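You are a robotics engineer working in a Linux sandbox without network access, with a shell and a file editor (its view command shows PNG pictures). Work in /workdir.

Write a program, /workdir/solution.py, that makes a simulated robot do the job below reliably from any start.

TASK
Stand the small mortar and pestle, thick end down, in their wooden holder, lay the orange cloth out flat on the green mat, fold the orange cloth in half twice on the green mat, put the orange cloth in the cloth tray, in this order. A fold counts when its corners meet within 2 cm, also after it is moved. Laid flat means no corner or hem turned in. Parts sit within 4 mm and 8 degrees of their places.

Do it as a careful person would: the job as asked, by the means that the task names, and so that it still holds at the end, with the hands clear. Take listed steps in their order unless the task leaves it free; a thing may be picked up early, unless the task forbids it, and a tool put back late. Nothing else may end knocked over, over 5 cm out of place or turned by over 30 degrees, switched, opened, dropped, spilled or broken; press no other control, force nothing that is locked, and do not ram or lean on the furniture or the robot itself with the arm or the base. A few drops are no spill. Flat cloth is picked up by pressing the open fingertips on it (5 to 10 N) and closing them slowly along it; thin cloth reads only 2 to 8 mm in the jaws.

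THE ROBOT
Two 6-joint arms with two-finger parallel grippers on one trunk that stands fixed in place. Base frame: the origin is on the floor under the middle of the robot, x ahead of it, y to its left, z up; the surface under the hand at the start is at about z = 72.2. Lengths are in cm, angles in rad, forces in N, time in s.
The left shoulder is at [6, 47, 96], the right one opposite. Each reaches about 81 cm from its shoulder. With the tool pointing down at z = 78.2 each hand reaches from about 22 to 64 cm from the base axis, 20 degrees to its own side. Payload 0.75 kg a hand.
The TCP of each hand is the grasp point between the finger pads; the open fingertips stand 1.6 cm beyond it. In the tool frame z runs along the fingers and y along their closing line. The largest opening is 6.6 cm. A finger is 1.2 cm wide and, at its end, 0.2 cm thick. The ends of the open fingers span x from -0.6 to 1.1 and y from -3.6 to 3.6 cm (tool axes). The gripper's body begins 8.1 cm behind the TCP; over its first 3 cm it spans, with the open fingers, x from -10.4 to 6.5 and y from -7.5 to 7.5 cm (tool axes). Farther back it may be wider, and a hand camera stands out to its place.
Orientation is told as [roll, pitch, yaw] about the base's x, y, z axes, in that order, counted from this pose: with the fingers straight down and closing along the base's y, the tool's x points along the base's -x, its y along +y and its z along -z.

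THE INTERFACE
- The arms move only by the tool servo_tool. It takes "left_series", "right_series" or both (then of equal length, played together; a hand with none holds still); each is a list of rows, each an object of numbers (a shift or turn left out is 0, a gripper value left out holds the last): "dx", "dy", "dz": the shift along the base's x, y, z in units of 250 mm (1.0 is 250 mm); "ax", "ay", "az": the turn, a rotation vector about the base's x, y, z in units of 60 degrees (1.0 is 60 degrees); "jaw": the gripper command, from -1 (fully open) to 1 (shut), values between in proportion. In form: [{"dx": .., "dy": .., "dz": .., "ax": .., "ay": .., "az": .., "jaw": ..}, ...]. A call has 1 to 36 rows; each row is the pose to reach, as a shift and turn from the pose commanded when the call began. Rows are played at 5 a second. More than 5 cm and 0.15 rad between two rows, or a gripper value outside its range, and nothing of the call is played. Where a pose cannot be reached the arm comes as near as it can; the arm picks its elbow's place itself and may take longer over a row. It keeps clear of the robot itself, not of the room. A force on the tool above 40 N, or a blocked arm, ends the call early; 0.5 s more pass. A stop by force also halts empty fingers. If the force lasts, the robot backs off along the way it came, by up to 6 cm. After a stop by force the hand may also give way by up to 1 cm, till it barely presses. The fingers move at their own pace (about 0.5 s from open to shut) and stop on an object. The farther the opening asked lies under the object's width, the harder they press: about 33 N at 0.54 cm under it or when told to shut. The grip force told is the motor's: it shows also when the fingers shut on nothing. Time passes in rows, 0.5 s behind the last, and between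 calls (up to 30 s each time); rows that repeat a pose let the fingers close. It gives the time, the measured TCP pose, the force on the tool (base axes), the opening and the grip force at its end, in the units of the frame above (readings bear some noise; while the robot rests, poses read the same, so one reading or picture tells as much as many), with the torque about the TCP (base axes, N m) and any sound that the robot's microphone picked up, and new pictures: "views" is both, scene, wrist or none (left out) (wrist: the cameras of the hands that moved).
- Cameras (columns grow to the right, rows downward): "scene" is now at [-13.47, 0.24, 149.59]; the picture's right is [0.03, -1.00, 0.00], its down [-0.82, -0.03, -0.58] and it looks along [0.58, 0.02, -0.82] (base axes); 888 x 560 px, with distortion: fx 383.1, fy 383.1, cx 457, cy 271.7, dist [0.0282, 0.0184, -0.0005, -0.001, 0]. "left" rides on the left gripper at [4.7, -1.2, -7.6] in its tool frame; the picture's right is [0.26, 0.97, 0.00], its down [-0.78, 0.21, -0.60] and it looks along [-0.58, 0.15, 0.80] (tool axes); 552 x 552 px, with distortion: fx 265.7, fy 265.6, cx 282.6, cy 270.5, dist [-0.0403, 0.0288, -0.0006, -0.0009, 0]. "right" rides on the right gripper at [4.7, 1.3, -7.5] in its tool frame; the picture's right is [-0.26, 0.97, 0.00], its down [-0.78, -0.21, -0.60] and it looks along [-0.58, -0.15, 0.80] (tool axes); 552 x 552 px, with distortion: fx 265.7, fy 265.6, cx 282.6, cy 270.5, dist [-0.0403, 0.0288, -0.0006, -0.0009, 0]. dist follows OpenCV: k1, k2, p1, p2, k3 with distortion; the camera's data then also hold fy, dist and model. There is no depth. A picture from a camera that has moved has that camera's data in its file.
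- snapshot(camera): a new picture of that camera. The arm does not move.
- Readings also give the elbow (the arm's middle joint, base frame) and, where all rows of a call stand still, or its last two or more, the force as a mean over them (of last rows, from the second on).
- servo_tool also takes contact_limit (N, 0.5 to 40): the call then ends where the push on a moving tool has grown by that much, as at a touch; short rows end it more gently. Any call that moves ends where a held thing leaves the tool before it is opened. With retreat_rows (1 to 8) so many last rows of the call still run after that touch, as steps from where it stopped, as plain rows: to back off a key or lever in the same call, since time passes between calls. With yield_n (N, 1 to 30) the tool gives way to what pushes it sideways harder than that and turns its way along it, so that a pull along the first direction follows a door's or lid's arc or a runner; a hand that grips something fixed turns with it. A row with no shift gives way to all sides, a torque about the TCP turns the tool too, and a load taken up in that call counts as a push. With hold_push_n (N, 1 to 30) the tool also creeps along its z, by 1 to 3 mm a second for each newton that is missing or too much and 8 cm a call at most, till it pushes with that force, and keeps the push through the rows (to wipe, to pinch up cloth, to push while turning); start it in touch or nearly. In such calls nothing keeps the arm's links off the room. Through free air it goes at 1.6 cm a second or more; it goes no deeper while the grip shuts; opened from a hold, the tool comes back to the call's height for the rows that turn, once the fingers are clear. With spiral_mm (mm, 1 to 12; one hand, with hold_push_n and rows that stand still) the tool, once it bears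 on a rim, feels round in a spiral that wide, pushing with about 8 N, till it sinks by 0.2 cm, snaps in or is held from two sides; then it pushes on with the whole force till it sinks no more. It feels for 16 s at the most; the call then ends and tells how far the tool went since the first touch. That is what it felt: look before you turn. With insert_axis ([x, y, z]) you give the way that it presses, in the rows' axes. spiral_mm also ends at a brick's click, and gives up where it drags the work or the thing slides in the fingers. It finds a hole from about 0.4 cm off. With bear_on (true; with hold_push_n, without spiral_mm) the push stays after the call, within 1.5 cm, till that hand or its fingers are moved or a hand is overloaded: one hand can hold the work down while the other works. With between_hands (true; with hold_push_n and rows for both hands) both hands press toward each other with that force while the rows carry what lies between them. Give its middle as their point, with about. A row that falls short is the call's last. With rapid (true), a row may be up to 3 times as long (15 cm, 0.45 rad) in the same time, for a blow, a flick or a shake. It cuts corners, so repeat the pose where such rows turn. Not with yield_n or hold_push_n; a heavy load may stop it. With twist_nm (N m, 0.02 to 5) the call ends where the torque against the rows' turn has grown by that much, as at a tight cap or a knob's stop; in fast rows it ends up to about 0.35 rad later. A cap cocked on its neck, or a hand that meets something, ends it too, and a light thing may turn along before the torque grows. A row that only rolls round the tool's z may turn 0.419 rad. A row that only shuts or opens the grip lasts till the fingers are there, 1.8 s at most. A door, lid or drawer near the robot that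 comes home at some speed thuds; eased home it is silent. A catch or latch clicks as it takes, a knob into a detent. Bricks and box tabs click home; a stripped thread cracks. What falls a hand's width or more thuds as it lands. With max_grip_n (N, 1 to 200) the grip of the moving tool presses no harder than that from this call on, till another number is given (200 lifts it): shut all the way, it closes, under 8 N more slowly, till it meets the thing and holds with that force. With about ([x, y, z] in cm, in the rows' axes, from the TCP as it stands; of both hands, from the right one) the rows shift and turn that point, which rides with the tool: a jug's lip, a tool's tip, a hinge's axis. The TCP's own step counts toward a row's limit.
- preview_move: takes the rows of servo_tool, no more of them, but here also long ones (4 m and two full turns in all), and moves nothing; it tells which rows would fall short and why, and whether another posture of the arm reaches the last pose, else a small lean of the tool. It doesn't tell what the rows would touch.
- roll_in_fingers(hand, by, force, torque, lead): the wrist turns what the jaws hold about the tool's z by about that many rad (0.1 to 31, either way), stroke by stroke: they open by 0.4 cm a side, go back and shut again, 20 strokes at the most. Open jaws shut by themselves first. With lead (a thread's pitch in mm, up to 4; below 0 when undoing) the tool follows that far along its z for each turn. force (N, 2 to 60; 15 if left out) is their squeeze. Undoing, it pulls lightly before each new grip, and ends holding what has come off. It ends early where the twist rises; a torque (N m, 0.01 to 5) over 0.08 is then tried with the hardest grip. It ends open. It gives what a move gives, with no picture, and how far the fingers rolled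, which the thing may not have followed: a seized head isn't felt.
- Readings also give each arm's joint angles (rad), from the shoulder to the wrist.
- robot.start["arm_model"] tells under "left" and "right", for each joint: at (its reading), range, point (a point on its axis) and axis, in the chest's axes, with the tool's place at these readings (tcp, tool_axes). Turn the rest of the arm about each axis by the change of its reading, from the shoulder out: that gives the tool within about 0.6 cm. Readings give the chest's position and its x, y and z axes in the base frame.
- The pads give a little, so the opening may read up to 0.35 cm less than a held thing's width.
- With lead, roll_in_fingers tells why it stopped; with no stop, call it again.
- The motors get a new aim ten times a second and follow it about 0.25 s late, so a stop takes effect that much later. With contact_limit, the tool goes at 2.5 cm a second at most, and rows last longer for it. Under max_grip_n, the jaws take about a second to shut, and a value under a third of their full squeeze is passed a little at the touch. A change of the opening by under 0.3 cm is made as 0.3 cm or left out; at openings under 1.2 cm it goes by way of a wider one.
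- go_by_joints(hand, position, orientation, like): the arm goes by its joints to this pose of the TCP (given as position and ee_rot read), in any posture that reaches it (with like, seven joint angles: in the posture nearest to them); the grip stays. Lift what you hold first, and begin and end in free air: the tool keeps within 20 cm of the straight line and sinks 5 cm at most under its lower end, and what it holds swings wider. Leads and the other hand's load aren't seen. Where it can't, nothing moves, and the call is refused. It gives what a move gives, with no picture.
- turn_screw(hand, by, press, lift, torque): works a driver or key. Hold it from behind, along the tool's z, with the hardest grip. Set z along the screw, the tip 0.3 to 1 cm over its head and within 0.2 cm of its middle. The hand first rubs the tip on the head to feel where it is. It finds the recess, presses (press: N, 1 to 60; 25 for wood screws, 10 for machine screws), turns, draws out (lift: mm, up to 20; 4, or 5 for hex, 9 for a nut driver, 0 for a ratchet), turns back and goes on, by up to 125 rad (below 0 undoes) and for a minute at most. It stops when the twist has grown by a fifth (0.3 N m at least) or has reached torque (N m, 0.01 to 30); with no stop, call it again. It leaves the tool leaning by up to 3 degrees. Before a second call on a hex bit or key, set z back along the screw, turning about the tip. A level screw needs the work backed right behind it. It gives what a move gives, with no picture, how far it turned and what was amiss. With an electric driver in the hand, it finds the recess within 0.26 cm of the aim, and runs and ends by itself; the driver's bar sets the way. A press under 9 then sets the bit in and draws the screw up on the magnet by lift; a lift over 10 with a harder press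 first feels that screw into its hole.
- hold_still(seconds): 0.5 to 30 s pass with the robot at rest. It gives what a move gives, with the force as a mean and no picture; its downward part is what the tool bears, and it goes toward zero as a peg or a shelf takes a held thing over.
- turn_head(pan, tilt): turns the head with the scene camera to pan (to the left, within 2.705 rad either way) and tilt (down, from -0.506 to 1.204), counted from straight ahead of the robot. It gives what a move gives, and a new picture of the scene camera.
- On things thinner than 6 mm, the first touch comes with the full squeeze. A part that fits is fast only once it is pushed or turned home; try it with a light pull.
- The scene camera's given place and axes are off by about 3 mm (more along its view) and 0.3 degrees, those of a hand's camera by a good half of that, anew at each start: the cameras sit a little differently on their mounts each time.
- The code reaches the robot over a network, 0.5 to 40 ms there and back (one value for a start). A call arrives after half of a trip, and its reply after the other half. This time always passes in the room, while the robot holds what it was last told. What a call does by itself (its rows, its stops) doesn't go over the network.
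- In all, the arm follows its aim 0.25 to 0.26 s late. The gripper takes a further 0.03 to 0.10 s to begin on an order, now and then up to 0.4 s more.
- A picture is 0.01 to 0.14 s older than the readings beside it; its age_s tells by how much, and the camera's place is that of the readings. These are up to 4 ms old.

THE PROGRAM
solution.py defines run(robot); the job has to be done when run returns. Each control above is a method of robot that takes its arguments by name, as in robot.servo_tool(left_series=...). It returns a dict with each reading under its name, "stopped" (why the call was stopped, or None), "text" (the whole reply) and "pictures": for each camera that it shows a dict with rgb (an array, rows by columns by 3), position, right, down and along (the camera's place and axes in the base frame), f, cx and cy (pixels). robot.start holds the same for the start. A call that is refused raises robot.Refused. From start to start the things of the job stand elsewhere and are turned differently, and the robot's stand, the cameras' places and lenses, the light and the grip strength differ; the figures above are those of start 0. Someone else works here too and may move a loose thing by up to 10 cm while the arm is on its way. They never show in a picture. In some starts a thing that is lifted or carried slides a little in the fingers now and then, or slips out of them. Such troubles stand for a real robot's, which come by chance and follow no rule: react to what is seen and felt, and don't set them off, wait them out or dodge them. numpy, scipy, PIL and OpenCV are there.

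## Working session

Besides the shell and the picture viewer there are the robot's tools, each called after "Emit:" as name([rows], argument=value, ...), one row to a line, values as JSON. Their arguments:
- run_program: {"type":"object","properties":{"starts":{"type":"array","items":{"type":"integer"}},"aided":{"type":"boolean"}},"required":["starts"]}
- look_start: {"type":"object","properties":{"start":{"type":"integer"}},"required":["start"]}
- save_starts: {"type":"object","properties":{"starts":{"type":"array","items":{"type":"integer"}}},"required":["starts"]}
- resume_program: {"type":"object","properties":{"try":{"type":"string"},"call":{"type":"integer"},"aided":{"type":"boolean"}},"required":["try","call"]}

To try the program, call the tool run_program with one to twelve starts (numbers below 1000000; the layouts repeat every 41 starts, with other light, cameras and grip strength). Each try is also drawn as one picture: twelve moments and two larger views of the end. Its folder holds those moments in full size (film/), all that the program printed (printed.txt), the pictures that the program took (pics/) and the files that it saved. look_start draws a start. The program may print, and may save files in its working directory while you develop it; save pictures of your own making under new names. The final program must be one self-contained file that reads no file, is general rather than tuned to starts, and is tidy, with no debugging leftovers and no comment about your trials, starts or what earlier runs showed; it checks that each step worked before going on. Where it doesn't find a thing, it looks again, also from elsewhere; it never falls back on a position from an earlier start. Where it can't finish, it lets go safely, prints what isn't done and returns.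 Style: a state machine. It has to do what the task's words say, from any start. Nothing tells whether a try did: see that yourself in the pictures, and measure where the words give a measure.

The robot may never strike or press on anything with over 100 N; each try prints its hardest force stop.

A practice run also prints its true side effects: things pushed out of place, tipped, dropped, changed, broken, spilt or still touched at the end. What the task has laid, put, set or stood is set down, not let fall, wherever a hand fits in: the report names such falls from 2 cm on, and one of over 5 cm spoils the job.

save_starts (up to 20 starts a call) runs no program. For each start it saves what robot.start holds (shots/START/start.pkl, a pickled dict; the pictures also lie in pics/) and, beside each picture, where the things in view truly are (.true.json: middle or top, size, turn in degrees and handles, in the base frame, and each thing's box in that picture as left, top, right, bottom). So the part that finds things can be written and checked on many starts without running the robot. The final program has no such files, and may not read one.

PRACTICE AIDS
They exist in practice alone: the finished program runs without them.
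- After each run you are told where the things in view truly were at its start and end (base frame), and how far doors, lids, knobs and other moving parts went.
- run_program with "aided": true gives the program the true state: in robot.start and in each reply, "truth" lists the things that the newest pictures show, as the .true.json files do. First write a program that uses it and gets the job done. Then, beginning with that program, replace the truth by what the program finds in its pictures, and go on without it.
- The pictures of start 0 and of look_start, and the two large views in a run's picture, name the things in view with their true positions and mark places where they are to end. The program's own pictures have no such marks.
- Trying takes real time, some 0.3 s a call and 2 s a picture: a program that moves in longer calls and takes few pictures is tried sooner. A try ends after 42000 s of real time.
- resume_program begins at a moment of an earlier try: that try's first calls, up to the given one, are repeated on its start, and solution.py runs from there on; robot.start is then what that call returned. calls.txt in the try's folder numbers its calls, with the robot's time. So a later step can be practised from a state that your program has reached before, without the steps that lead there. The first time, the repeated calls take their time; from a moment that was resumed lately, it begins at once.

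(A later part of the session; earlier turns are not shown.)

```bash
cd /workdir; cat src/80_job.py
```

```text
# ---------------------------------------------------------------- the job

CALIBRATION_STATIONS = (((28, 2, 100, 0.1, 0.0), (30, 30, 99, -0.7, 0.0)),
                        ((40, 6, 98, -1.7, 0.0), (44, 32, 88, -1.9, 0.0)),
                        ((30, 0, 88, -0.2, 0.3), (28, 30, 87, -0.6, 0.25)))
SEARCH_STATIONS = np.array([(x, y) for y in (37, 12, -12, -37) for x in (-13, -1, 10)], float)
HEAP_TOP = 80.0


class Job:
    """The state machine: each state is a method that returns the next state."""

    def __init__(self, robot):
        self.rig = Rig(robot)
        self.bench = None
        self.outline = None
        self.laid_along = np.zeros(2)
        self.shade, self.open_share = None, 0.0
        self.draws, self.spread_from, self.smoothed, self.slid = 0, [], [], False
        self.dice = np.random.default_rng(1)
        self.places = {}

    @property
    def unseated(self):
        return [piece for piece in PIECES if piece not in self.bench.seated]

    def set_up(self):
        """Finds the mat and calibrates both arms on it."""
        rig = self.rig
        withdraw(rig)
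        for pan, tilt in ((0.05, 0.85), (0.15, 0.95), (-0.05, 0.75)):
            rig.robot.turn_head(pan=pan, tilt=tilt)
            mat = find_mat(rig.look("scene"))
            if mat is not None:
                break
        else:
            raise Trouble("the mat is not in sight")
        calibration = Calibration(rig, mat)
        for hands in (HANDS, HANDS[::-1]):
            for stations in CALIBRATION_STATIONS:
                goals = {}
                for hand, (x, y, z, yaw, lean) in zip(hands, stations):
                    xy = x, mat[1] / 2 + y * SIDE[hand]
                    goals[hand] = pose(xy, z, yaw * SIDE[hand], lean * rig.arms[hand].outward(xy))
                travel(rig, goals)
                rig.wait(0.5)
                for hand in HANDS:
                    calibration.add(hand, rig.look(hand))
        if calibration.fit() > 1.0:
            raise Trouble("the hands' pictures of the mat do not agree")
        self.bench = Bench(calibration.mat)
        return self.survey

    def find_fixture(self, name, finder, half, top):
        """Looks for the holder or the tray with the head, and failing that with the right hand."""
        withdraw(self.rig)
        found = finder(self.rig.look("scene"), self.bench)
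        for ahead in (-10, 0, 8):
            if found is None:
                travel(self.rig, {"right": pose(self.bench.mat[:2] + (ahead, -30), 96, 0.26)})
                found = finder(self.rig.look("right"), self.bench)
        if found is None:
            raise Trouble(f"the {name} is not in sight")
        self.bench.boxes[name] = (*found, half, top)

    def survey(self):
        """Notes where the holder, the tray and the cloth are."""
        self.find_fixture("holder", find_holder, HOLDER_HALF, HOLDER_TOP)
        self.find_fixture("tray", find_tray, TRAY_HALF, TRAY_RIM)
        middle, size, angle = cv2.minAreaRect(self.see_cloth().astype(np.float32))
        self.bench.boxes["cloth"] = (middle, np.radians(angle), np.divide(size, 2), HEAP_TOP)
        return self.find_piece

    def note(self, piece, foot, axis):
        self.places[piece] = foot, axis
        self.bench.boxes[piece.name] = piece.box(foot, axis)

    def locate(self, piece):
        """Looks for a piece where it was last, then all over the table, till it has been seen from close by."""
        last = [self.bench.boxes[piece.name][0]] if piece in self.places else []
        for xy in last + list(self.bench.mat[:2] + SEARCH_STATIONS):
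            for _ in range(3):
                found = spot_pieces(views_round(self.rig, xy), self.bench, xy)
                for each in found.keys() & self.unseated:
                    self.note(each, *found[each])
                if piece not in found:
                    break
                looked_at, xy = xy, self.bench.boxes[piece.name][0]
                if norm(xy - looked_at) < 3.5:
                    return found[piece]
        raise Trouble(f"the {piece.name} is not in sight")

    def find_piece(self):
        """Finds the next piece, and the other one so that the fingers can keep clear of it."""
        if not self.unseated:
            return self.judge_cloth
        for other in self.unseated[1:]:
            if other not in self.places:
                self.locate(other)
        foot, axis = self.locate(self.unseated[0])
        handy = axis[2] > 0.99 and foot[1] < RELAY[1] + 5 and not self.bench.covers("holder", foot, 1)
        return self.seat_piece if handy else self.relay_piece

    def take_piece(self, hand, foot, axis):
        """Picks the next piece up and brings it above a place; returns the poses of both ends, or None."""
        rig, bench, piece = self.rig, self.bench, self.unseated[0]
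        withdraw(rig, [OTHER[hand]])
        ends = plan_transfer(rig, bench, hand, piece, self.places[piece], (foot, axis))
        if ends:
            pick, put = ends
            put[:3] += tool_axes(put) @ pick_up(rig, bench, hand, piece, self.places[piece], pick)
            del bench.boxes[piece.name]
            try:
                convey(rig, bench, hand, piece, put, put[2] - bench.floor(foot))
            finally:
                self.note(piece, foot + (rig.arms[hand].measured() - put)[:3] * (1, 1, 0), axis)
        return ends

    def relay_piece(self):
        """Stands the piece on the mat between the hands; a fallen pestle may have to be turned there first."""
        piece = self.unseated[0]
        relay = max((RELAY + (ahead, 0, 0) for ahead in (0, 7, -3)),
                    key=lambda spot: min(7, *(self.bench.gap(other.name, spot) for other in PIECES if other is not piece)))
        hands = sorted(HANDS, key=lambda hand: -SIDE[hand] * self.places[piece][0][1])
        for foot, axis in [(relay, UP)] + [(relay + piece.radius * UP, axis) for axis in [LYING[0], LYING[-2]] * (piece is PESTLE)]:
            for hand in hands:
                ends = self.take_piece(hand, foot, axis)
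                if ends:
                    set_down(self.rig, hand, ends[1], 0.0)
                    let_go(self.rig, hand, piece.opening)
                    return self.find_piece
        raise Trouble(f"no hand can take the {piece.name} where it is")

    def see_seat(self, piece, reach):
        """Where the right hand's camera sees a seat, or None if it isn't near where it should be."""
        score, seen = find_circle(self.rig.look("right"), self.bench.seat(piece), reach, self.bench.circle_at(piece))
        return seen if score > 0.4 + 0.15 * reach else None

    def seat_piece(self):
        rig, bench, piece = self.rig, self.bench, self.unseated[0]
        travel(rig, {"right": lookout("right", bench.seat(piece))})
        seen = self.see_seat(piece, 2.0)
        if seen is None:
            return self.survey
        bench.seat_seen(piece, seen)
        source = self.places[piece]
        ends = self.take_piece("right", bench.seat(piece), UP)
        if not ends:
            return self.relay_piece
        pick, put = ends
        rim = piece.seat_circle[1]
        in_place = self.see_seat(PESTLE if piece is MORTAR else MORTAR, 0.6) is not None
        if in_place and set_down(rig, "right", put, rim) < max(rim - 0.5, 1.7):
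            let_go(rig, "right", piece.opening)
            return self.check_seat
        convey(rig, bench, "right", piece, pick, pick[2] - source[0][2])
        set_down(rig, "right", pick, 0.0)
        let_go(rig, "right", piece.opening)
        self.note(piece, *source)
        return self.find_piece

    def check_seat(self):
        piece = self.unseated[0]
        seen = seated_at(views_round(self.rig, self.bench.seat(piece)), self.bench, piece)
        if seen is not None:
            self.bench.seat_seen(piece, seen)
            self.bench.seated.add(piece)
        return self.find_piece

    def see_cloth(self):
        withdraw(self.rig)
        view = self.rig.look("scene")
        self.outline = cloth_outline(view, self.bench)
        if self.outline is None:
            raise Trouble("the cloth is not in sight")
        self.shade = shading(view, self.outline)
        self.open_share = area_of(self.outline) / CLOTH_SIDE ** 2
        return self.outline

    def lane(self, aside=3.5):
        """The y on which the cloth is laid and folded: on the mat, and near the robot's middle."""
        return np.clip(0.0, self.bench.mat[1] - aside, self.bench.mat[1] + aside)

    def judge_cloth(self):
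        """Chooses the next step toward a flat cloth; one that brings no gain gives way to a more thorough one."""
        self.see_cloth()
        if self.open_share > 0.86 and len(self.smoothed) < 4:
            if not tucks_of(self.outline, self.shade):
                return self.centre_on_mat
            if len(self.smoothed) < 2 or self.open_share > self.smoothed[-1] + 0.01:
                return self.smooth
        stuck = len(self.spread_from) > 1 and self.open_share < min(0.86, self.spread_from[-2] + 0.05)
        return self.spread if self.draws and len(self.spread_from) < 6 and not stuck else self.draw_out

    def draw_out(self):
        """Takes the cloth by the tip that is most likely one of its corners."""
        rig, bench, outline = self.rig, self.bench, self.outline
        angles, middle = inner_angles(outline), outline.mean(0)
        choices = []
        for i, way, hand in product(tips_of(outline), (1, -1), HANDS):
            along = unit(outline[(i + 16 * way) % len(outline)] - outline[i])
            pinch = Pinch(hand, outline[i], along, -way * left_of(along), 1, inset_at(angles[i]))
            if abs(pinch.closing(0.0)[3] + 0.6 * SIDE[hand]) < 2.4 and pinch.fits(rig, bench):
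                trailing = norm(outline[i] - middle - 20 * self.laid_along)
                choices.append((4 * abs(angles[i] - 1.4) - trailing + 6 * abs(pinch.lean) + 25 * (hand == "right")
                                + self.dice.uniform(0, 2), pinch))
        if not choices:
            raise Trouble("no tip of the cloth is within reach")
        take_hems(rig, bench, [min(choices, key=lambda choice: choice[0])[1]])
        return self.lay_from_tip

    def lay_from_tip(self):
        """Hangs the cloth from one hand and draws it out to the left across the mat, so that a corner trails."""
        rig = self.rig
        hand = next(hand for hand in HANDS if holds_cloth(rig, hand))
        now = rig.arms[hand].goal
        yaw, run = (-0.3, 45) if hand == "left" else (0.0, 24)
        way = left_of(heading(yaw))
        start = np.array([36.0, max(self.bench.mat[1] - 17, -13.0)])
        above = (now[:2] + start) / 2
        carry(rig, {hand: pose(0.6 * now[:2] + 0.4 * above, max(now[2], 95), yaw)})
        carry(rig, {hand: [pose(above, 114, yaw), pose(start, 114, yaw)]}, speed=18)
        carry(rig, {hand: [pose(start + gone * way, MAT_Z + 1.2 + left, yaw) for gone, left in laying_curve(run, 38)]})
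        drop_hems(rig, [hand], way)
        self.draws = 1 if self.spread_from else self.draws + 1
        self.laid_along, self.spread_from, self.smoothed = way, [], []
        return self.judge_cloth

    def spread(self):
        """Hangs the cloth from both ends of the side that looks most like a hem, and lays it on the mat."""
        rig, bench = self.rig, self.bench
        hems = []
        for doubt, ends, angles in likely_hems(self.outline, self.shade):
            out = -left_of(unit(ends[1] - ends[0]))
            doubt += 2 * max(0.0, out @ self.laid_along - 0.4) + 0.1 * out[0] + self.dice.uniform(0, 0.1)
            if doubt < 0.8 + 0.7 * self.draws + 1.2 * bool(self.spread_from):
                hems.append((doubt, ends, angles, out))
        for _, ends, angles, out in sorted(hems, key=lambda hem: hem[0]):
            plans = (side_pinches(rig, bench, ends, 1, inset_at(angles) + more) for more in product((0, 2.3), repeat=2))
            pinches = next(filter(None, plans), None)
            if pinches:
                break
            if self.open_share > 0.62 and not self.slid:
                self.slid, middle, angle = True, self.outline.mean(0), wrap(np.pi - bearing(out))
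                goal = (NEAR_HEM_X + 1, self.lane(2)) - turned(ends.mean(0) - middle, angle)
                slide(rig, bench, self.outline, middle, goal, angle)
                return self.judge_cloth
        else:
            return self.draw_out
        self.spread_from.append(self.open_share)
        self.smoothed, self.slid = [], False
        take_hems(rig, bench, pinches)
        angle = squaring(pinches)
        middle = (pinches[0].spot + pinches[1].spot) / 2
        forward = np.sign(turned(pinches[0].out, angle)[0])

        def through(stations):
            return {pinch.hand: [pinch.posed(xy + turned(pinch.spot - middle, share * angle), z, lean * forward, share * angle)
                                 for xy, z, lean, share in stations] for pinch in pinches}

        lane = np.clip(-12, bench.mat[1] - 15, bench.mat[1] - 11) + norm(pinches[1].spot - middle)
        centre = np.array([36.0, lane])
        start = np.array([max(21.0, bench.mat[0] - MAT_HALF[0] + 1), lane])
        run = NEAR_HEM_X + CLOTH_SIDE - BITE - start[0] + np.clip(bench.mat[0] - 38, 0, 1.2)
        carry(rig, through([(middle + share * (centre - middle), 80 + 26 * share ** 0.7, 0, share)
                            for share in (0.1, 0.4, 0.7, 1.0)] + [(start, 104, 0, 1)]))
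        carry(rig, through([(start + (gone, 0), MAT_Z + 1.1 + left, 0.3 * gone / run, 1)
                            for gone, left in laying_curve(run, 27)]))
        drop_hems(rig, HANDS, AHEAD)
        self.laid_along = AHEAD
        return self.judge_cloth

    def smooth(self):
        """Strokes the corners and hems that are turned in outward, with the cloth where the hands have room."""
        self.smoothed.append(self.open_share)
        self.line_up(NEAR_HEM_X - 1.0, 1.5)
        for end, way, depth in tucks_of(self.outline, self.shade):
            behind = max(2 * depth + 2.0, 6.0)
            for back in np.linspace(behind, 6.0, 1 + int(np.ceil((behind - 6.4) / 3.5))):
                iron(self.rig, self.bench, end - back * way, way, 1)
        return self.judge_cloth

    def line_up(self, near_x, leeway):
        """Slides the flat or once folded cloth till its long sides run ahead from a near side at about this x."""
        for _ in range(4):
            corners = rectangle_of(self.outline)
            lengths, angle = side_lengths(corners), -bearing(forward_of(corners))
            if lengths[0] < 0.7 * lengths[1]:
                angle += np.pi / 2
            folded = lengths.min() < 0.7 * lengths.max()
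            goal = np.array([near_x + (lengths.max() if folded else lengths[0]) / 2, self.lane(4 if folded else 2)])
            off = np.abs(corners.mean(0) - goal)
            if off[0] + abs(angle) * lengths.min() / 2 < leeway and off[1] < 2.5:
                return corners
            slide(self.rig, self.bench, self.outline, corners.mean(0), goal, angle)
            self.see_cloth()
        raise Trouble("the cloth does not slide into place")

    def centre_on_mat(self):
        """Makes sure that all of the flat cloth lies on the mat."""
        corners = rectangle_of(self.outline)
        if not self.bench.covers("mat", corners, -0.3).all():
            goal = np.array([self.bench.mat[0] + MAT_HALF[0] - CLOTH_SIDE / 2 - 1.5, self.lane(2)])
            middle = corners[1:3].mean(0) - forward_of(corners) * CLOTH_SIDE / 2
            slide(self.rig, self.bench, self.outline, middle, goal, -bearing(forward_of(corners)))
            self.see_cloth()
            return self.centre_on_mat
        return self.fold_once

    def fold(self, layers, inset, extra):
        """Takes the near hem over to the far one."""
        rig, bench = self.rig, self.bench
        corners = self.line_up(NEAR_HEM_X + 0.8 * layers, 1.3)
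        ahead = forward_of(corners)
        pinches = side_pinches(rig, bench, corners[[3, 0]], layers, [inset] * 2)
        if pinches is None:
            raise Trouble("the near hem is out of reach")
        take_hems(rig, bench, pinches)
        bite = BITE
        run, top = CLOTH_SIDE - 2 * bite, MAT_Z + layers * LAYER
        origins = [pinch.spot - 9.5 * ahead for pinch in pinches]

        def through(stations):
            return {pinch.hand: [pinch.posed(origin + ahead * gone, top + height, tilt) for gone, height, tilt in stations]
                    for pinch, origin in zip(pinches, origins)}

        carry(rig, through([(9.5, 2.0, -0.05), (8.5, 5.0, 0.0), (4.0, 9.0, 0.0), (5.0, 9.8, 0.0)]), speed=8)
        if layers > 1 and left_behind(rig.look("left"), pinches[0], rig.arms["left"].goal):
            raise Trouble("a layer of the cloth stayed behind")
        carry(rig, through([(2.5 + 0.33 * run, 11.5, 0.0), (2.5 + 0.48 * run, 12.3, 0.0), (2.5 + 0.7 * run, 10.2, 0.0)]), speed=12)
        targets = np.array([tip_near(rig.look(pinch.hand), bench, corner - (6.2 + bite) * ahead)
                            for pinch, corner in zip(pinches, corners[[2, 1]])])
        aside = (targets - [pinch.tip for pinch in pinches]) @ left_of(ahead)
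        aside = aside[0] if layers > 1 else aside.mean()
        origins = [pinch.hem + left_of(ahead) * aside + ahead * ((target + pinch.tip - 2 * pinch.hem) @ ahead - bite + extra)
                   for pinch, target in zip(pinches, targets)]
        carry(rig, through([(-2.2, 4.2, 0.35), (-0.3, 0.7, 0.5)]), speed=10)
        rig.settle(HANDS, 0.25)
        for pinch in pinches:
            rig.look(pinch.hand)
        slip_out(rig, HANDS, ahead, bite + 0.8)
        for pinch in pinches:
            rig.look(pinch.hand)

    def fold_once(self):
        self.fold(1, 1.2, 0.0)
        self.see_cloth()
        return self.fold_again

    def fold_again(self):
        self.fold(2, 2.2, 0.8)
        corners = rectangle_of(self.see_cloth())
        ahead = forward_of(corners)
        iron(self.rig, "left", corners[2] - 7.5 * ahead - 2 * left_of(ahead), ahead)
        self.see_cloth()
        return self.put_in_tray

    def put_in_tray(self):
        """Turns the packet's fold toward the tray and draws the packet over the rim by it."""
        rig, bench = self.rig, self.bench
        tray, _, half, rim = bench.boxes["tray"]
        corners = rectangle_of(self.outline)
        twirl(rig, corners.mean(0), np.array([min(tray[0], 41.0), min(-1.0, tray[1] + half[1] + 14)]),
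              np.pi / 2 + 0.15 - bearing(forward_of(corners)))
        corners = rectangle_of(self.see_cloth())
        along = unit(corners[1] - corners[0])
        start = astride(rig, "right", corners[:2].mean(0) + left_of(along), along, MAT_Z + 2 * LAYER)
        touch_down(rig, {"right": start}, FULL_OPENING)
        work_fingers(rig, {"right": lambda opening: start}, 0.0, 6.0)
        rig.look("right")

        def at(aside, z):
            return astride(rig, "right", tray + (0, aside), AHEAD, z)

        carry(rig, {"right": [start + pose(-left_of(along), 2.1), at(half[1] + 3, rim + 2)]}, speed=8)
        carry(rig, {"right": [at(-4.5, rim + 1.5), at(-6.5, rim + 0.5), at(-6.5, TRAY_FLOOR + 0.9)]}, speed=8)
        work_fingers(rig, {"right": lambda opening: at(-6.5, TRAY_FLOOR + 0.6)}, FULL_OPENING, SLIDE_FORCE)
        self.see_cloth()
        return None
```

```bash
cd /workdir; cat src/10_core.py src/30_bench.py
```

```text
from itertools import product

import cv2
import numpy as np
from scipy.ndimage import gaussian_filter1d
from scipy.optimize import least_squares, minimize
from scipy.spatial.transform import Rotation

cv2.setNumThreads(1)

# Lengths are in cm and angles in rad, in the base frame.
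MAT_Z = 72.2
TABLE_Z = 72.0
MAT_HALF = np.array([20.0, 21.0])
MAT_LINE_INSET = 0.85
DECK_X = 18.0
DECK_Z = 84.3
AHEAD = np.array([1.0, 0.0])
UP = np.array([0.0, 0.0, 1.0])

HANDS = ("left", "right")
SIDE = {"left": 1.0, "right": -1.0}
OTHER = {"left": "right", "right": "left"}
FULL_OPENING = 6.6
FINGERTIP = np.array([0.3, 0.0, 1.6])
FINGER_OUTLINE = np.array([[0.53, 4.5, 1.6], [0.84, 3.3, 1.6], [-0.15, 3.3, 1.6], [-1.46, 4.0, 1.6]])
FINGERS_DOWN = np.diag([-1.0, 1.0, -1.0])
JOINT_FRICTION = np.array([0.0028, 0.005, 0.0075, 0.003, 0.003, 0.003])
SHOULDER_FRICTION_PER_CM = 0.00017
SHOULDER_SAG_PER_CM = 0.0003
ROW_TIME = 0.2
ROW_FIELDS = ("dx", "dy", "dz", "ax", "ay", "az", "jaw")
ROW_UNITS = np.repeat([25.0, np.pi / 3, -FULL_OPENING / 2], [3, 3, 1])
MAX_ROWS = 36


class Trouble(Exception):
    """A step did not come out as intended."""


# ---------------------------------------------------------------- geometry

def turn(vector):
    return cv2.Rodrigues(np.asarray(vector, float))[0]


def turn_between(new, old):
    return Rotation.from_matrix(new @ old.T).as_rotvec()


def norm(vectors):
    return np.linalg.norm(vectors, axis=-1)


def unit(vectors):
    return vectors / (norm(vectors)[..., None] + 1e-9)


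def heading(angle):
    return np.stack([np.cos(angle), np.sin(angle)], -1)


def bearing(vectors):
    return np.arctan2(vectors[..., 1], vectors[..., 0])


def left_of(vectors):
    return np.stack([-vectors[..., 1], vectors[..., 0]], -1)


def turned(vectors, angle):
    return vectors * np.cos(angle) + left_of(vectors) * np.sin(angle)


def wrap(angle, period=2 * np.pi):
    return (angle + period / 2) % period - period / 2


def pose(xy, z, yaw=0.0, lean=(0.0, 0.0)):
    """Place of the point between the fingertips, yaw, and the way the fingers lean from straight down."""
    return np.array([xy[0], xy[1], z, yaw, lean[0], lean[1]], float)


def raised(base, by):
    return base + pose((0, 0), by)


def shifted(base, by, lean=(0.0, 0.0)):
    return base + pose(by, 0, 0, lean)


def backed_off(base, by):
    return base - by * np.r_[tool_axes(base)[:, 2], 0, 0, 0]


def tool_axes(hand_pose):
    return turn([hand_pose[5], -hand_pose[4], 0]) @ turn([0, 0, hand_pose[3]]) @ FINGERS_DOWN


# ---------------------------------------------------------------- cameras and arms

class View:
    """A picture with the best known pose of its camera."""

    def __init__(self, picture):
        self.rgb = np.ascontiguousarray(picture["rgb"])
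        self.place = np.array(picture["position"], float)
        axes = np.column_stack([picture["right"], picture["down"], picture["along"]])
        self.axes = Rotation.from_matrix(axes).as_matrix()
        self.focal = np.array([picture["f"], picture.get("fy", picture["f"])], float)
        self.middle = np.array([picture["cx"], picture["cy"]], float)
        self.distortion = np.array(picture.get("dist", np.zeros(5)), float)
        self.tool = None

    def rays(self, pixels):
        """Directions through pixels, in the camera's axes."""
        ideal = (np.asarray(pixels, float).reshape(-1, 1, 2) - self.middle) / self.focal
        flat = cv2.undistortPoints(ideal, np.eye(3), self.distortion).reshape(-1, 2)
        return np.column_stack([flat, np.ones(len(flat))])

    def on_plane(self, pixels, z):
        rays = self.rays(pixels) @ self.axes.T
        return self.place[:2] + rays[:, :2] * ((z - self.place[2]) / np.minimum(rays[:, 2], -1e-3))[:, None]

    def pixels(self, points):
        local = (np.asarray(points, float) - self.place) @ self.axes
        depth = np.maximum(local[..., 2], 1e-3)
        x, y = np.clip(local[..., 0] / depth, -3, 3), np.clip(local[..., 1] / depth, -3, 3)
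        k1, k2, p1, p2, k3 = self.distortion
        r2 = x * x + y * y
        radial = 1 + r2 * (k1 + r2 * (k2 + r2 * k3))
        u = x * radial + 2 * p1 * x * y + p2 * (r2 + 2 * x * x)
        v = y * radial + p1 * (r2 + 2 * y * y) + 2 * p2 * x * y
        return np.stack([u, v], -1) * self.focal + self.middle


class Arm:
    """Kinematics of one arm, with the faults that make it differ from its readings."""

    # Joint offsets, base shift, base tilt, link stretch, camera shift, camera turn.
    FAULT_SPREAD = np.repeat([0.04, 0.25, 0.005, 0.12, 0.2, 0.003], [6, 3, 2, 2, 3, 3])
    NO_FAULTS = np.zeros(len(FAULT_SPREAD))

    def __init__(self, hand, start):
        model = start["arm_model"][hand]
        chest = np.array(start["chest position"], float)
        self.hand = hand
        self.used = [i for i, axis in enumerate(model["axis"]) if any(axis)]
        self.axis = unit(np.array(model["axis"], float)[self.used])
        self.point = np.array(model["point"], float)[self.used] + chest
        self.at = np.array(model["at"], float)[self.used]
        self.limits = np.array(model["range"], float)[self.used]
        self.tcp = np.array(model["tcp"], float) + chest
        self.axes = Rotation.from_matrix(np.array(model["tool_axes"], float).T).as_matrix()
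        self.shoulder = self.point[1]
        self.faults = self.NO_FAULTS.copy()
        self.drift = np.zeros(6)
        self.read(start)
        camera = View(start["pictures"][hand])
        place, axes, _ = self.chain(self.joints, self.NO_FAULTS)
        self.mount = axes.T @ (camera.place - place), axes.T @ camera.axes
        self.goal = self.measured(0.0)
        self.opening = FULL_OPENING
        self.anchor(self.joints)

    def chain(self, joints, faults):
        """TCP, tool axes and Jacobian."""
        axes, shift = np.eye(3), np.zeros(3)
        hinges, pivots = np.empty((6, 3)), np.empty((6, 3))
        for i, angle in enumerate(joints + faults[:6] - self.at):
            hinges[i], pivots[i] = axes @ self.axis[i], axes @ self.point[i] + shift
            axes = axes @ turn(self.axis[i] * angle)
            shift = pivots[i] - axes @ self.point[i]
        place = axes @ self.tcp + shift
        jacobian = np.vstack([np.cross(hinges, place - pivots).T, hinges.T])
        place = place + faults[11:13] @ unit(pivots[[2, 4]] - pivots[[1, 2]])
        tilt = turn([faults[9], faults[10], 0])
        return pivots[0] + faults[6:9] + tilt @ (place - pivots[0]), tilt @ axes @ self.axes, jacobian

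    def solve(self, place, axes, joints, faults):
        """Joint angles near the given ones for a tool pose."""
        weight = np.repeat([1.0, 20.0], 3)
        for _ in range(40):
            at, now, jacobian = self.chain(joints, faults)
            miss = np.r_[place - at, turn_between(axes, now)] * weight
            if norm(miss) < 0.01:
                break
            jacobian = jacobian * weight[:, None]
            step = np.linalg.solve(jacobian.T @ jacobian + 0.5 * np.eye(6), jacobian.T @ miss)
            joints = joints + step / max(1.0, np.abs(step).max() / 0.3)
        return joints, norm(miss)

    def joints_for(self, hand_pose, near):
        axes = tool_axes(hand_pose)
        joints, miss = self.solve(hand_pose[:3] - axes @ FINGERTIP, axes, near, self.faults)
        if miss > 0.3 or np.any(joints < self.limits[:, 0]) or np.any(joints > self.limits[:, 1]):
            raise Trouble(f"the {self.hand} hand cannot reach {hand_pose.round(1)}")
        return joints

    def reaches(self, hand_pose):
        """Whether the arm is neither stretched, nor at the shoulder's end, nor straight at the wrist in this pose."""
        upper, fore = norm(self.point[[2, 4]] - self.point[[1, 2]])
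        fingers = tool_axes(hand_pose)[:, 2]
        wrist = hand_pose[:3] - (norm(self.tcp - self.point[4]) + FINGERTIP[2]) * fingers - self.shoulder
        span = norm(wrist)
        if span > upper + fore - 2.2:
            return False
        rise = np.arcsin(wrist[2] / span)
        rise += np.arccos(np.clip((upper ** 2 + span ** 2 - fore ** 2) / (2 * upper * span), -1, 1))
        forearm = unit(wrist - upper * np.r_[np.cos(rise) * unit(wrist[:2]), np.sin(rise)])
        across = np.r_[left_of(unit(wrist[:2])), 0]
        return rise > 0.21 and np.cross(across, forearm) @ fingers + 0.6 * abs(across @ fingers) > 0.2

    def can_take(self, hand_pose):
        """Whether the arm comes to this pose in its usual posture, clear of the joints' ends."""
        if not self.reaches(hand_pose):
            return False
        swing = -SIDE[self.hand] * bearing(self.outward(hand_pose))
        usual = np.array([swing, 0.6, 1.5, 0.0, 0.9, swing + SIDE[self.hand] * hand_pose[3]])
        try:
            joints = self.joints_for(hand_pose, usual)
        except Trouble:
            return False
        return abs(joints[3]) < 2.0 and 0.15 < joints[4] < self.limits[4, 1] - 0.1 and abs(joints[5]) < 2.9

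    def outward(self, xy):
        return unit(np.asarray(xy[:2], float) - self.shoulder[:2])

    def within_reach(self, hand_pose):
        """The pose with the fingers leaning away from the shoulder, or toward it, as far as the reach calls for."""
        for lean in sorted(0.03 * np.arange(-25, 40), key=abs):
            leaning = shifted(hand_pose, (0, 0), lean * self.outward(hand_pose))
            if self.reaches(leaning):
                return leaning
        raise Trouble(f"the {self.hand} hand cannot reach {hand_pose[:3].round(1)}")

    def read(self, reply):
        axes = Rotation.from_euler("xyz", reply[self.hand + "_ee_rot"]).as_matrix() @ FINGERS_DOWN
        joints = np.array(reply[self.hand + "_joint angles"], float)[self.used]
        self.joints, _ = self.solve(np.array(reply[self.hand + "_position"]), axes, joints, self.NO_FAULTS)
        self.width = reply[self.hand + "_grip_width"]
        self.force = np.array(reply[self.hand + "_contact_force"], float)

    def measured(self, near_yaw=None):
        """The pose that the hand has truly come to."""
        near_yaw = self.goal[3] if near_yaw is None else near_yaw
        place, axes, _ = self.chain(self.joints, self.faults)
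        tip = place + axes @ FINGERTIP
        lean = unit(axes[:2, 2]) * np.arccos(np.clip(-axes[2, 2], -1, 1))
        upright = turn([-lean[1], lean[0], 0]) @ axes @ FINGERS_DOWN
        return pose(tip, tip[2], near_yaw + wrap(bearing(upright[:, 0]) - near_yaw), lean)

    def camera(self, joints, faults):
        place, axes, _ = self.chain(joints, faults)
        return place + axes @ (self.mount[0] + faults[13:16]), axes @ turn(faults[16:19]) @ self.mount[1]

    def lag(self, joints):
        """How far friction and weight keep each joint from its command."""
        place, axes, _ = self.chain(joints, self.NO_FAULTS)
        lever = norm((place - 15 * axes[:, 2] - self.shoulder)[:2]) * np.eye(6)[1]
        return JOINT_FRICTION + SHOULDER_FRICTION_PER_CM * lever, SHOULDER_SAG_PER_CM * lever

    def command(self, joints):
        """The pose to command for the arm to come to these joints."""
        friction, sag = self.lag(joints)
        return self.chain(joints + friction * self.drift - sag, self.NO_FAULTS)[:2]

    def anchor(self, wanted):
        """Takes it that the arm, sent to the wanted joints, has come to rest in free air."""
        self.drift = np.clip(self.drift + (wanted - self.joints) / self.lag(self.joints)[0], -1, 1)
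        self.aim = self.command(self.joints)

    def halt(self):
        """After a stop the robot commands the pose that it measures."""
        self.goal = self.measured()
        self.aim = self.chain(self.joints, self.NO_FAULTS)[:2]

    def commands(self, poses, pressing=False):
        joints = self.joints
        for hand_pose in poses:
            before, joints = joints, self.joints_for(hand_pose, joints)
            if not pressing:
                self.drift = np.clip(self.drift + (joints - before) / 0.001, -1, 1)
            yield self.command(joints)


class Rig:
    """Moves the hands through true poses and takes pictures."""

    def __init__(self, robot):
        self.robot = robot
        self.arms = {hand: Arm(hand, robot.start) for hand in HANDS}
        self.scene_shift = np.zeros(3)

    def look(self, camera):
        reply = self.robot.snapshot(camera=camera)
        view = View(reply["pictures"][camera])
        if camera == "scene":
            view.place += self.scene_shift
        else:
            arm = self.arms[camera]
            if camera + "_position" in reply:
                arm.read(reply)
            view.place, view.axes = arm.camera(arm.joints, arm.faults)
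            view.tool = arm.chain(arm.joints, arm.faults)[:2]
        return view

    def move(self, paths, speed=20.0, openings=None, touching=False, least_time=0.0, **options):
        """Takes hands through their waypoints together; returns why it was stopped, or None."""
        paths = {hand: np.vstack([self.arms[hand].goal, path]) for hand, path in paths.items()}
        longest = max(map(len, paths.values()))
        paths = {hand: np.pad(path, ((0, longest - len(path)), (0, 0)), "edge") for hand, path in paths.items()}
        steps = np.array([np.diff(path, axis=0) for path in paths.values()])
        spans = np.maximum(norm(steps[..., :3]) / speed, norm(steps[..., 3:]) / 0.62).max(0) + 1e-6
        knots = np.r_[0, np.cumsum(spans)]
        count = int(np.ceil(max(knots[-1] + min(knots[-1], 0.4), least_time) / ROW_TIME))
        pace = np.minimum(np.minimum(np.arange(1, count + 1), np.arange(count, 0, -1)), 3)
        times = np.cumsum(pace) / pace.sum() * knots[-1]
        tracks = {}
        for hand, path in paths.items():
            poses = np.column_stack([np.interp(times, knots, column) for column in path.T])
            arm = self.arms[hand]
            widths = np.linspace(arm.opening, (openings or {}).get(hand, arm.opening), count + 1)[1:]
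            tracks[hand] = [(*aim, width) for aim, width in zip(arm.commands(poses, "hold_push_n" in options), widths)]
        stopped = self.play(tracks, **options)
        for hand, path in paths.items():
            arm = self.arms[hand]
            if not stopped:
                arm.goal = path[-1]
                if not touching:
                    arm.anchor(arm.joints_for(arm.goal, arm.joints))
        return stopped

    def play(self, tracks, **options):
        """Sends tracks of (place, axes, opening) in as many calls and rows as the robot's limits ask for."""
        arms = [self.arms[hand] for hand in tracks]
        ahead = list(zip(*tracks.values()))
        while ahead:
            rows = [np.array([np.r_[np.zeros(6), arm.opening] for arm in arms])]
            while ahead and len(rows) <= MAX_ROWS - 3 and norm(rows[-1][:, 3:6]).max() < 2.6:
                reached = ahead.pop(0)
                row = np.array([np.r_[place - arm.aim[0], turn_between(axes, arm.aim[1]), opening]
                                for arm, (place, axes, opening) in zip(arms, reached)])
                step = row - rows[-1]
                parts = 1 + int(max(norm(step[:, :3]).max() / 4.9, norm(step[:, 3:6]).max() / 0.147))
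                rows += list(np.linspace(rows[-1], row, parts + 1)[1:])
            values = np.array(rows[1:]) / ROW_UNITS + np.eye(7)[6]
            reply = self.robot.servo_tool(**options, **{
                arm.hand + "_series": [dict(zip(ROW_FIELDS, row)) for row in values[:, i].tolist()]
                for i, arm in enumerate(arms)})
            for arm, (place, axes, opening) in zip(arms, reached):
                arm.aim, arm.opening = (place, axes), opening
            for arm in self.arms.values():
                arm.read(reply)
            if reply["stopped"] or "out of reach" in reply["text"]:
                for arm in arms:
                    arm.halt()
                return reply["stopped"] or "a hand fell short"
        return None

    def allows(self, hand, poses):
        """Whether the robot lets a hand go through these poses, for all it knows of its own body."""
        arm, rows = self.arms[hand], []
        joints = arm.joints
        for hand_pose in poses:
            joints = arm.joints_for(hand_pose, joints)
            place, axes = arm.command(joints)
            row = np.r_[place - arm.aim[0], turn_between(axes, arm.aim[1])] / ROW_UNITS[:6]
            rows.append(dict(zip(ROW_FIELDS, row.tolist() + [-1])))
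        return "short by" not in self.robot.preview_move(**{hand + "_series": rows})["text"]

    def grip(self, openings, steps=1, **options):
        """Moves only the fingers."""
        tracks = {}
        for hand, opening in openings.items():
            arm = self.arms[hand]
            tracks[hand] = [(*arm.aim, width) for width in np.linspace(arm.opening, opening, steps + 1)[1:]]
        return self.play(tracks, **options)

    def settle(self, hands, within=0.15):
        """Works off what is left between the hands and their goals."""
        for _ in range(4):
            off = [hand for hand in hands if norm((self.arms[hand].measured() - self.arms[hand].goal)[:3]) > within]
            if not off:
                return
            self.move({hand: self.arms[hand].goal for hand in off})

    def wait(self, seconds):
        reply = self.robot.hold_still(seconds=seconds)
        for arm in self.arms.values():
            arm.read(reply)


# ---------------------------------------------------------------- room for the hands

def hand_points(hand_pose, opening):
    """Points on the outside of a hand: fingers, rail, camera and the bracket opposite it."""
    half = opening / 2
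    side = [(x, half + 0.3, 1.6) for x in (-0.5, 1.1)] + [(x, half + 0.9, -1.0) for x in (-1.0, 1.3)]
    side += [(x, half + 2.2, -7.0) for x in (-1.5, 1.5)] + [(x, 7.5, z) for x in (-2, 2) for z in (-8.1, -10)]
    side += [(6.5, 3, -8.1), (5.5, 3, -6.8), (6.5, 3, -12), (-10.4, 2.5, -9), (-10.4, 2.5, -13), (-6, 2.5, -9)]
    points = np.vstack([side, np.array(side) * (1, -1, 1)])
    return hand_pose[:3] + (points - FINGERTIP) @ tool_axes(hand_pose).T


def hands_apart(poses):
    first, second = (hand_points(hand_pose, FULL_OPENING) for hand_pose in poses)
    return norm(first[:, None] - second).min() > 4.5 and (first.mean(0) - second.mean(0))[:2] @ (poses[0] - poses[1])[:2] > 0


class Bench:
    """What is known to stand on the table, as boxes of middle, yaw, half sizes and top."""

    def __init__(self, mat):
        self.mat = mat
        self.boxes = {"mat": (mat[:2], mat[2], MAT_HALF, 0.0)}
        self.seated = set()

    def gap(self, name, xy):
        """How far places lie outside a thing's box."""
        if name not in self.boxes:
            return np.full(np.shape(xy)[:-1], np.inf)
        middle, yaw, half, _ = self.boxes[name]
        return (np.abs(turned(np.asarray(xy)[..., :2] - middle, -yaw)) - half).max(-1)

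    def covers(self, name, xy, margin):
        return self.gap(name, xy) < margin

    def floor(self, xy):
        """The height at which things stand in these places."""
        height = np.where(self.covers("mat", xy, 0), MAT_Z, TABLE_Z)
        for name, level in (("holder", HOLDER_FLOOR), ("tray", TRAY_FLOOR)):
            height = np.where(self.covers(name, xy, 0), level, height)
        return height

    def seat(self, piece):
        """Where the foot of a piece stands in the holder."""
        middle, yaw = self.boxes["holder"][:2]
        return np.r_[middle + piece.seat_offset * heading(yaw), HOLDER_FLOOR]

    def circle_at(self, piece):
        """The circle that shows at a piece's seat."""
        return piece.top_circle if piece in self.seated else piece.seat_circle

    def seat_seen(self, piece, xy):
        middle, *rest = self.boxes["holder"]
        self.boxes["holder"] = (middle + xy - self.seat(piece)[:2], *rest)

    def skyline(self, places, margin):
        """Heights along a way that clear everything near it, with one rise and one fall."""
        tops = np.max([self.covers(name, places, margin) * box[3] for name, box in self.boxes.items()], 0, initial=MAT_Z)
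        return np.minimum(np.maximum.accumulate(tops), np.maximum.accumulate(tops[::-1])[::-1])

    def has_room(self, hand_pose, opening, ignoring=("cloth",), spare=0.0):
        points = hand_points(hand_pose, opening)
        x, _, z = points.T
        blocked = (x < DECK_X + spare) & (z < DECK_Z)
        blocked |= x > self.mat[0] + MAT_HALF[0] + np.where(z < MAT_Z + 4, 4, 6.5) - spare
        blocked |= (z < MAT_Z + 1.5) & (norm(points - hand_pose[:3]) > 7)
        for name, box in self.boxes.items():
            if name not in ignoring:
                blocked |= self.covers(name, points, 0.7 + spare) & (z < box[3] + 0.7)
        return not blocked.any()


def parked(hand):
    return pose((28, 44 * SIDE[hand]), 98, -0.3 * SIDE[hand])


def reachable(rig, paths):
    return {hand: [rig.arms[hand].within_reach(each) for each in np.atleast_2d(path)] for hand, path in paths.items()}


def travel(rig, paths, **options):
    """A move that nothing should stop."""
    stopped = rig.move(reachable(rig, paths), **options)
    if stopped:
        raise Trouble(stopped)


def withdraw(rig, hands=HANDS):
    """Takes open hands up and out of the scene camera's view."""
    paths = {}
    for hand in hands:
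        now = rig.arms[hand].goal
        if norm(now - parked(hand)) > 0.5:
            paths[hand] = [backed_off(now, np.clip(82 - now[2], 0, 9)), parked(hand)]
    if paths:
        travel(rig, paths)
```

```bash
cd /workdir; cat dev/harness.py dev/xcloth.py dev/xjob.py dev/e22.py; cat dev/top.py
```

```text
# ---- development harness
import pickle as _pk, time as _tm, os as _os, glob as _gl, builtins as _bi, traceback as _tb
np.set_printoptions(precision=2, suppress=True, linewidth=200)
class Spy:
    def __init__(s, robot):
        s._r=robot; s.start=robot.start; s.Refused=robot.Refused; s.n=0; s.last=robot.start; s.truth=robot.start.get('truth')
        s.f=open('log.txt','w'); s.t0=_tm.time(); _os.makedirs('v',exist_ok=True); s.rig=None
    def say(s,*a):
        _bi.print(f"[{s.n} t={s.last.get('time_s',0):.0f} r={_tm.time()-s.t0:.0f}]",*a,file=s.f,flush=True)
    def __getattr__(s,name):
        def call(**kw):
            s.n+=1
            rep=getattr(s._r,name)(**kw); s.last={**s.last,'truth':None,**rep}
            if rep.get('truth'): s.truth=rep['truth']
            if rep.get('stopped'): s.say('STOPPED',rep['stopped'])
            for l in rep['text'].split('\n'):
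                if not l.startswith(('taken','stopped in','stops so','time_s','left_','right_','chest','head','left joints','right joints')) and l.strip(): s.say('TEXT',l[:200])
            with open('trace.txt','a') as f:
                _bi.print(s.n,name,rep.get('time_s'),*[f"| {h[0]} {rep.get(h+'_position')} F{rep.get(h+'_contact_force')} w{rep.get(h+'_grip_width')}" for h in HANDS if h+'_series' in kw],kw.get('camera',''),file=f)
            return rep
        return call
    def thing(s,name):
        return next((t for t in (s.truth or []) if name in t['name']),None)
SPY=None
def say(*a):
    if SPY: SPY.say(*a)
_look=Rig.look
def _spy_look(self,camera):
    v=_look(self,camera)
    d=dict(v.__dict__); d['rgb']=cv2.imencode('.png',v.rgb[...,::-1],[cv2.IMWRITE_PNG_COMPRESSION,1])[1]
    d['truth']=SPY.last.get('truth'); d['hands']={h:(a.measured(),a.width) for h,a in self.arms.items()}
    _pk.dump(d,open(f'v/{SPY.n:03d}_{camera}.pkl','wb'))
    return v
Rig.look=_spy_look
class _P(_pk.Pickler):
    def persistent_id(s,o):
        if isinstance(o,Spy): return 'SPY'
        if isinstance(o,Piece): return o.name.upper()
        if isinstance(o,type) and globals().get(o.__name__) is o and o.__module__==Rig.__module__: return o.__name__
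class _U(_pk.Unpickler):
    def persistent_load(s,k): return globals()[k]
def _key(rep): return '%s_%s_%s'%(*[ '%.0f'%sum(x*w for x,w in zip(rep[h+'_position'],(1,1,1))) for h in HANDS], '%.3f'%rep['head pan, tilt'][0])
def checkpoint(obj,tag):
    _os.makedirs('ck',exist_ok=True)
    _P(open(f'ck/{SPY.n:03d}.pkl','wb')).dump(obj); say('checkpoint',tag)
def restore(path):
    return _U(open(path,'rb')).load()
def run(robot):
    global SPY
    SPY=Spy(robot)
    try: main(SPY)
    except Exception:
        say(_tb.format_exc()); _bi.print(_tb.format_exc()[-600:])
    say('end')
def ctruth(robot):
    t=robot.thing('orange cloth'); return (t['own_corners'],t.get('lies_open'),t.get('top_z')) if t else None
def make_bench(mat):
    b=Bench(mat)
    b.boxes['tray']=(mat[:2]+(3.5,-32.5),0,(10.3,10.5),74.5)
    b.boxes['holder']=(mat[:2]+(-13.5,-31.5),0,(4,8.5),80)
    return b
START=int(_os.getcwd().split('start')[-1].split('_')[0])
RUN=int(_os.path.basename(_os.getcwd())[:3])
import functools as _ft
def _short(x):
    if isinstance(x,np.ndarray): return x.round(2).ravel().tolist() if x.size<13 else f'<{len(x)}>'
    if isinstance(x,(list,tuple)): return [_short(y) for y in x] if len(x)<9 else '..'
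    if isinstance(x,Piece): return x.name
    if isinstance(x,dict): return {_short(k):_short(y) for k,y in x.items()}
    if isinstance(x,(float,np.floating)): return round(float(x),2)
    if isinstance(x,Pinch): return ('P',x.hand[0],_short(x.spot),_short(x.out),_short(x.lean),x.facing)
    if isinstance(x,(Rig,Bench,View,Job)): return ''
    return getattr(x,'__name__',x)
def _watch(name,after=None):
    f=globals()[name]
    def g(*a,**k):
        r=f(*a,**k); say(' ',name,*[_short(x) for x in a if not isinstance(x,dict)],'->',_short(r),after(a) if after else ''); return r
    globals()[name]=g
_ws=lambda a:[x.width for x in a[0].arms.values()]
def _rel(rig,hand):
    t=ctruth(SPY)
    if not t: return None
    m=rig.arms[hand].measured(); d=np.array(t[0])-m[:3]; i=np.argmin(norm(d))
    return (int(i),(d[i]@tool_axes(m)).round(1).tolist()) if norm(d[i])<8 else None
_rels=lambda a:[(h[0],a[0].arms[h].width,_rel(a[0],h)) for h in a[1]]
_watch('tip_near'); _watch('slip_out',lambda a:ctruth(SPY)); _watch('left_behind'); _watch('twirl'); _watch('iron'); _watch('slide'); _watch('take_hems'); _watch('carry',_rels)
_watch('work_fingers',lambda a:(_rels(a),[round(p.__self__.bite,2) for p in a[1].values() if hasattr(p,'__self__')]))
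_see=Job.see_cloth
def _see2(self,*a,**k):
    o=_see(self,*a,**k); m=''
    try: c=rectangle_of(o); m=_short([side_lengths(c),depth_inside(o,c)])
    except Exception: pass
    say('LOOK',round(area_of(o)),m,ctruth(SPY)); return o
Job.see_cloth=_see2
_watch('tucks_of')
def drive(robot,job,state,rounds=7,until=('fold_once',)):
    n=0; nc=0
    for k in range(80):
        if state is None: break
        name=state.__name__
        checkpoint((job,name),name)
        nc+=name in('draw_out','spread')
        if nc>rounds or name in until: break
        try: state=state()
        except (Trouble,robot.Refused) as e:
            say('TROUBLE',e); n+=1; job.rig.look('scene')
            if n>5 or name in('fold_again','put_in_tray'): break
            held=[h for h in HANDS if holds_cloth(job.rig,h)][:1]*(not job.unseated and name!='lay_from_tip')
            free=[h for h in HANDS if h not in held]
            job.rig.grip(dict.fromkeys(free,FULL_OPENING),steps=3)
            if held: withdraw(job.rig,free)
            state=job.survey if job.unseated else job.lay_from_tip if held else job.judge_cloth
def main(robot):
    job=Job(robot); drive(robot,job,job.set_up)
# top.py scale run.. : top-down scene views at every LOOK
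from vw import *
import re
def topview(v,c=(40,10),half=(22,36),s=4,z=72.4,mark=True):
    xs=c[0]+half[0]-np.arange(int(2*half[0]*s))/s; ys=c[1]+half[1]-np.arange(int(2*half[1]*s))/s
    G=np.stack(np.meshgrid(xs,ys,[z],indexing='ij'),-1)[:,:,0]
    im=np.ascontiguousarray(sample(v.rgb,v.pixels(G),cv2.INTER_CUBIC))
    f=lambda p:pt(((ys[0]-p[1])*s,(xs[0]-p[0])*s))
    t=thing(v,'orange cloth')
    if t and mark:
        for i,p in enumerate(t['own_corners']): cv2.circle(im,f(p),3,[(255,0,0),(0,0,255),(0,0,0),(255,0,255)][i],-1 if s<7 else 1)
    return im,f
def centre(v):
    b=Bench(np.array([39.,0,0])); m=find_mat(v)
    if m is not None: b.mat=m
    b.boxes['holder']=(b.mat[:2]+(-13.5,-31.5),0,(4,8.5),80)
    o=cloth_outline(v,b); return (40,0) if o is None else (41,(o[:,1].min()+o[:,1].max())/2)
if __name__=='__main__':
    s=float(sys.argv[1]); cols=int(sys.argv[2]); ims=[]
    for d in [d for a in sys.argv[3:] for d in sorted(glob.glob('/workdir/runs/'+a),key=lambda d:int(d.split('start')[-1]))]:
        ns=[int(m) for m in re.findall(r'\[(\d+) t=[^\]]*\] '+os.environ.get('TAG','LOOK'),open(d+'/log.txt').read())]
        for k,n in list(enumerate(ns))[int(os.environ.get('FROM',1)):]:
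            fs=[f for f in sorted(glob.glob(d+'/v/*_scene.pkl')) if int(f.split('/')[-1].split('_')[0])<=n]
            v=load(fs[-1]); im,f=topview(v,centre(v),(21,23),s); cv2.putText(im,f"{d.split('start')[-1]}.{k}",(2,12),0,0.45,(255,255,0),1); ims.append(im)
    mont(ims,cols=cols)
```

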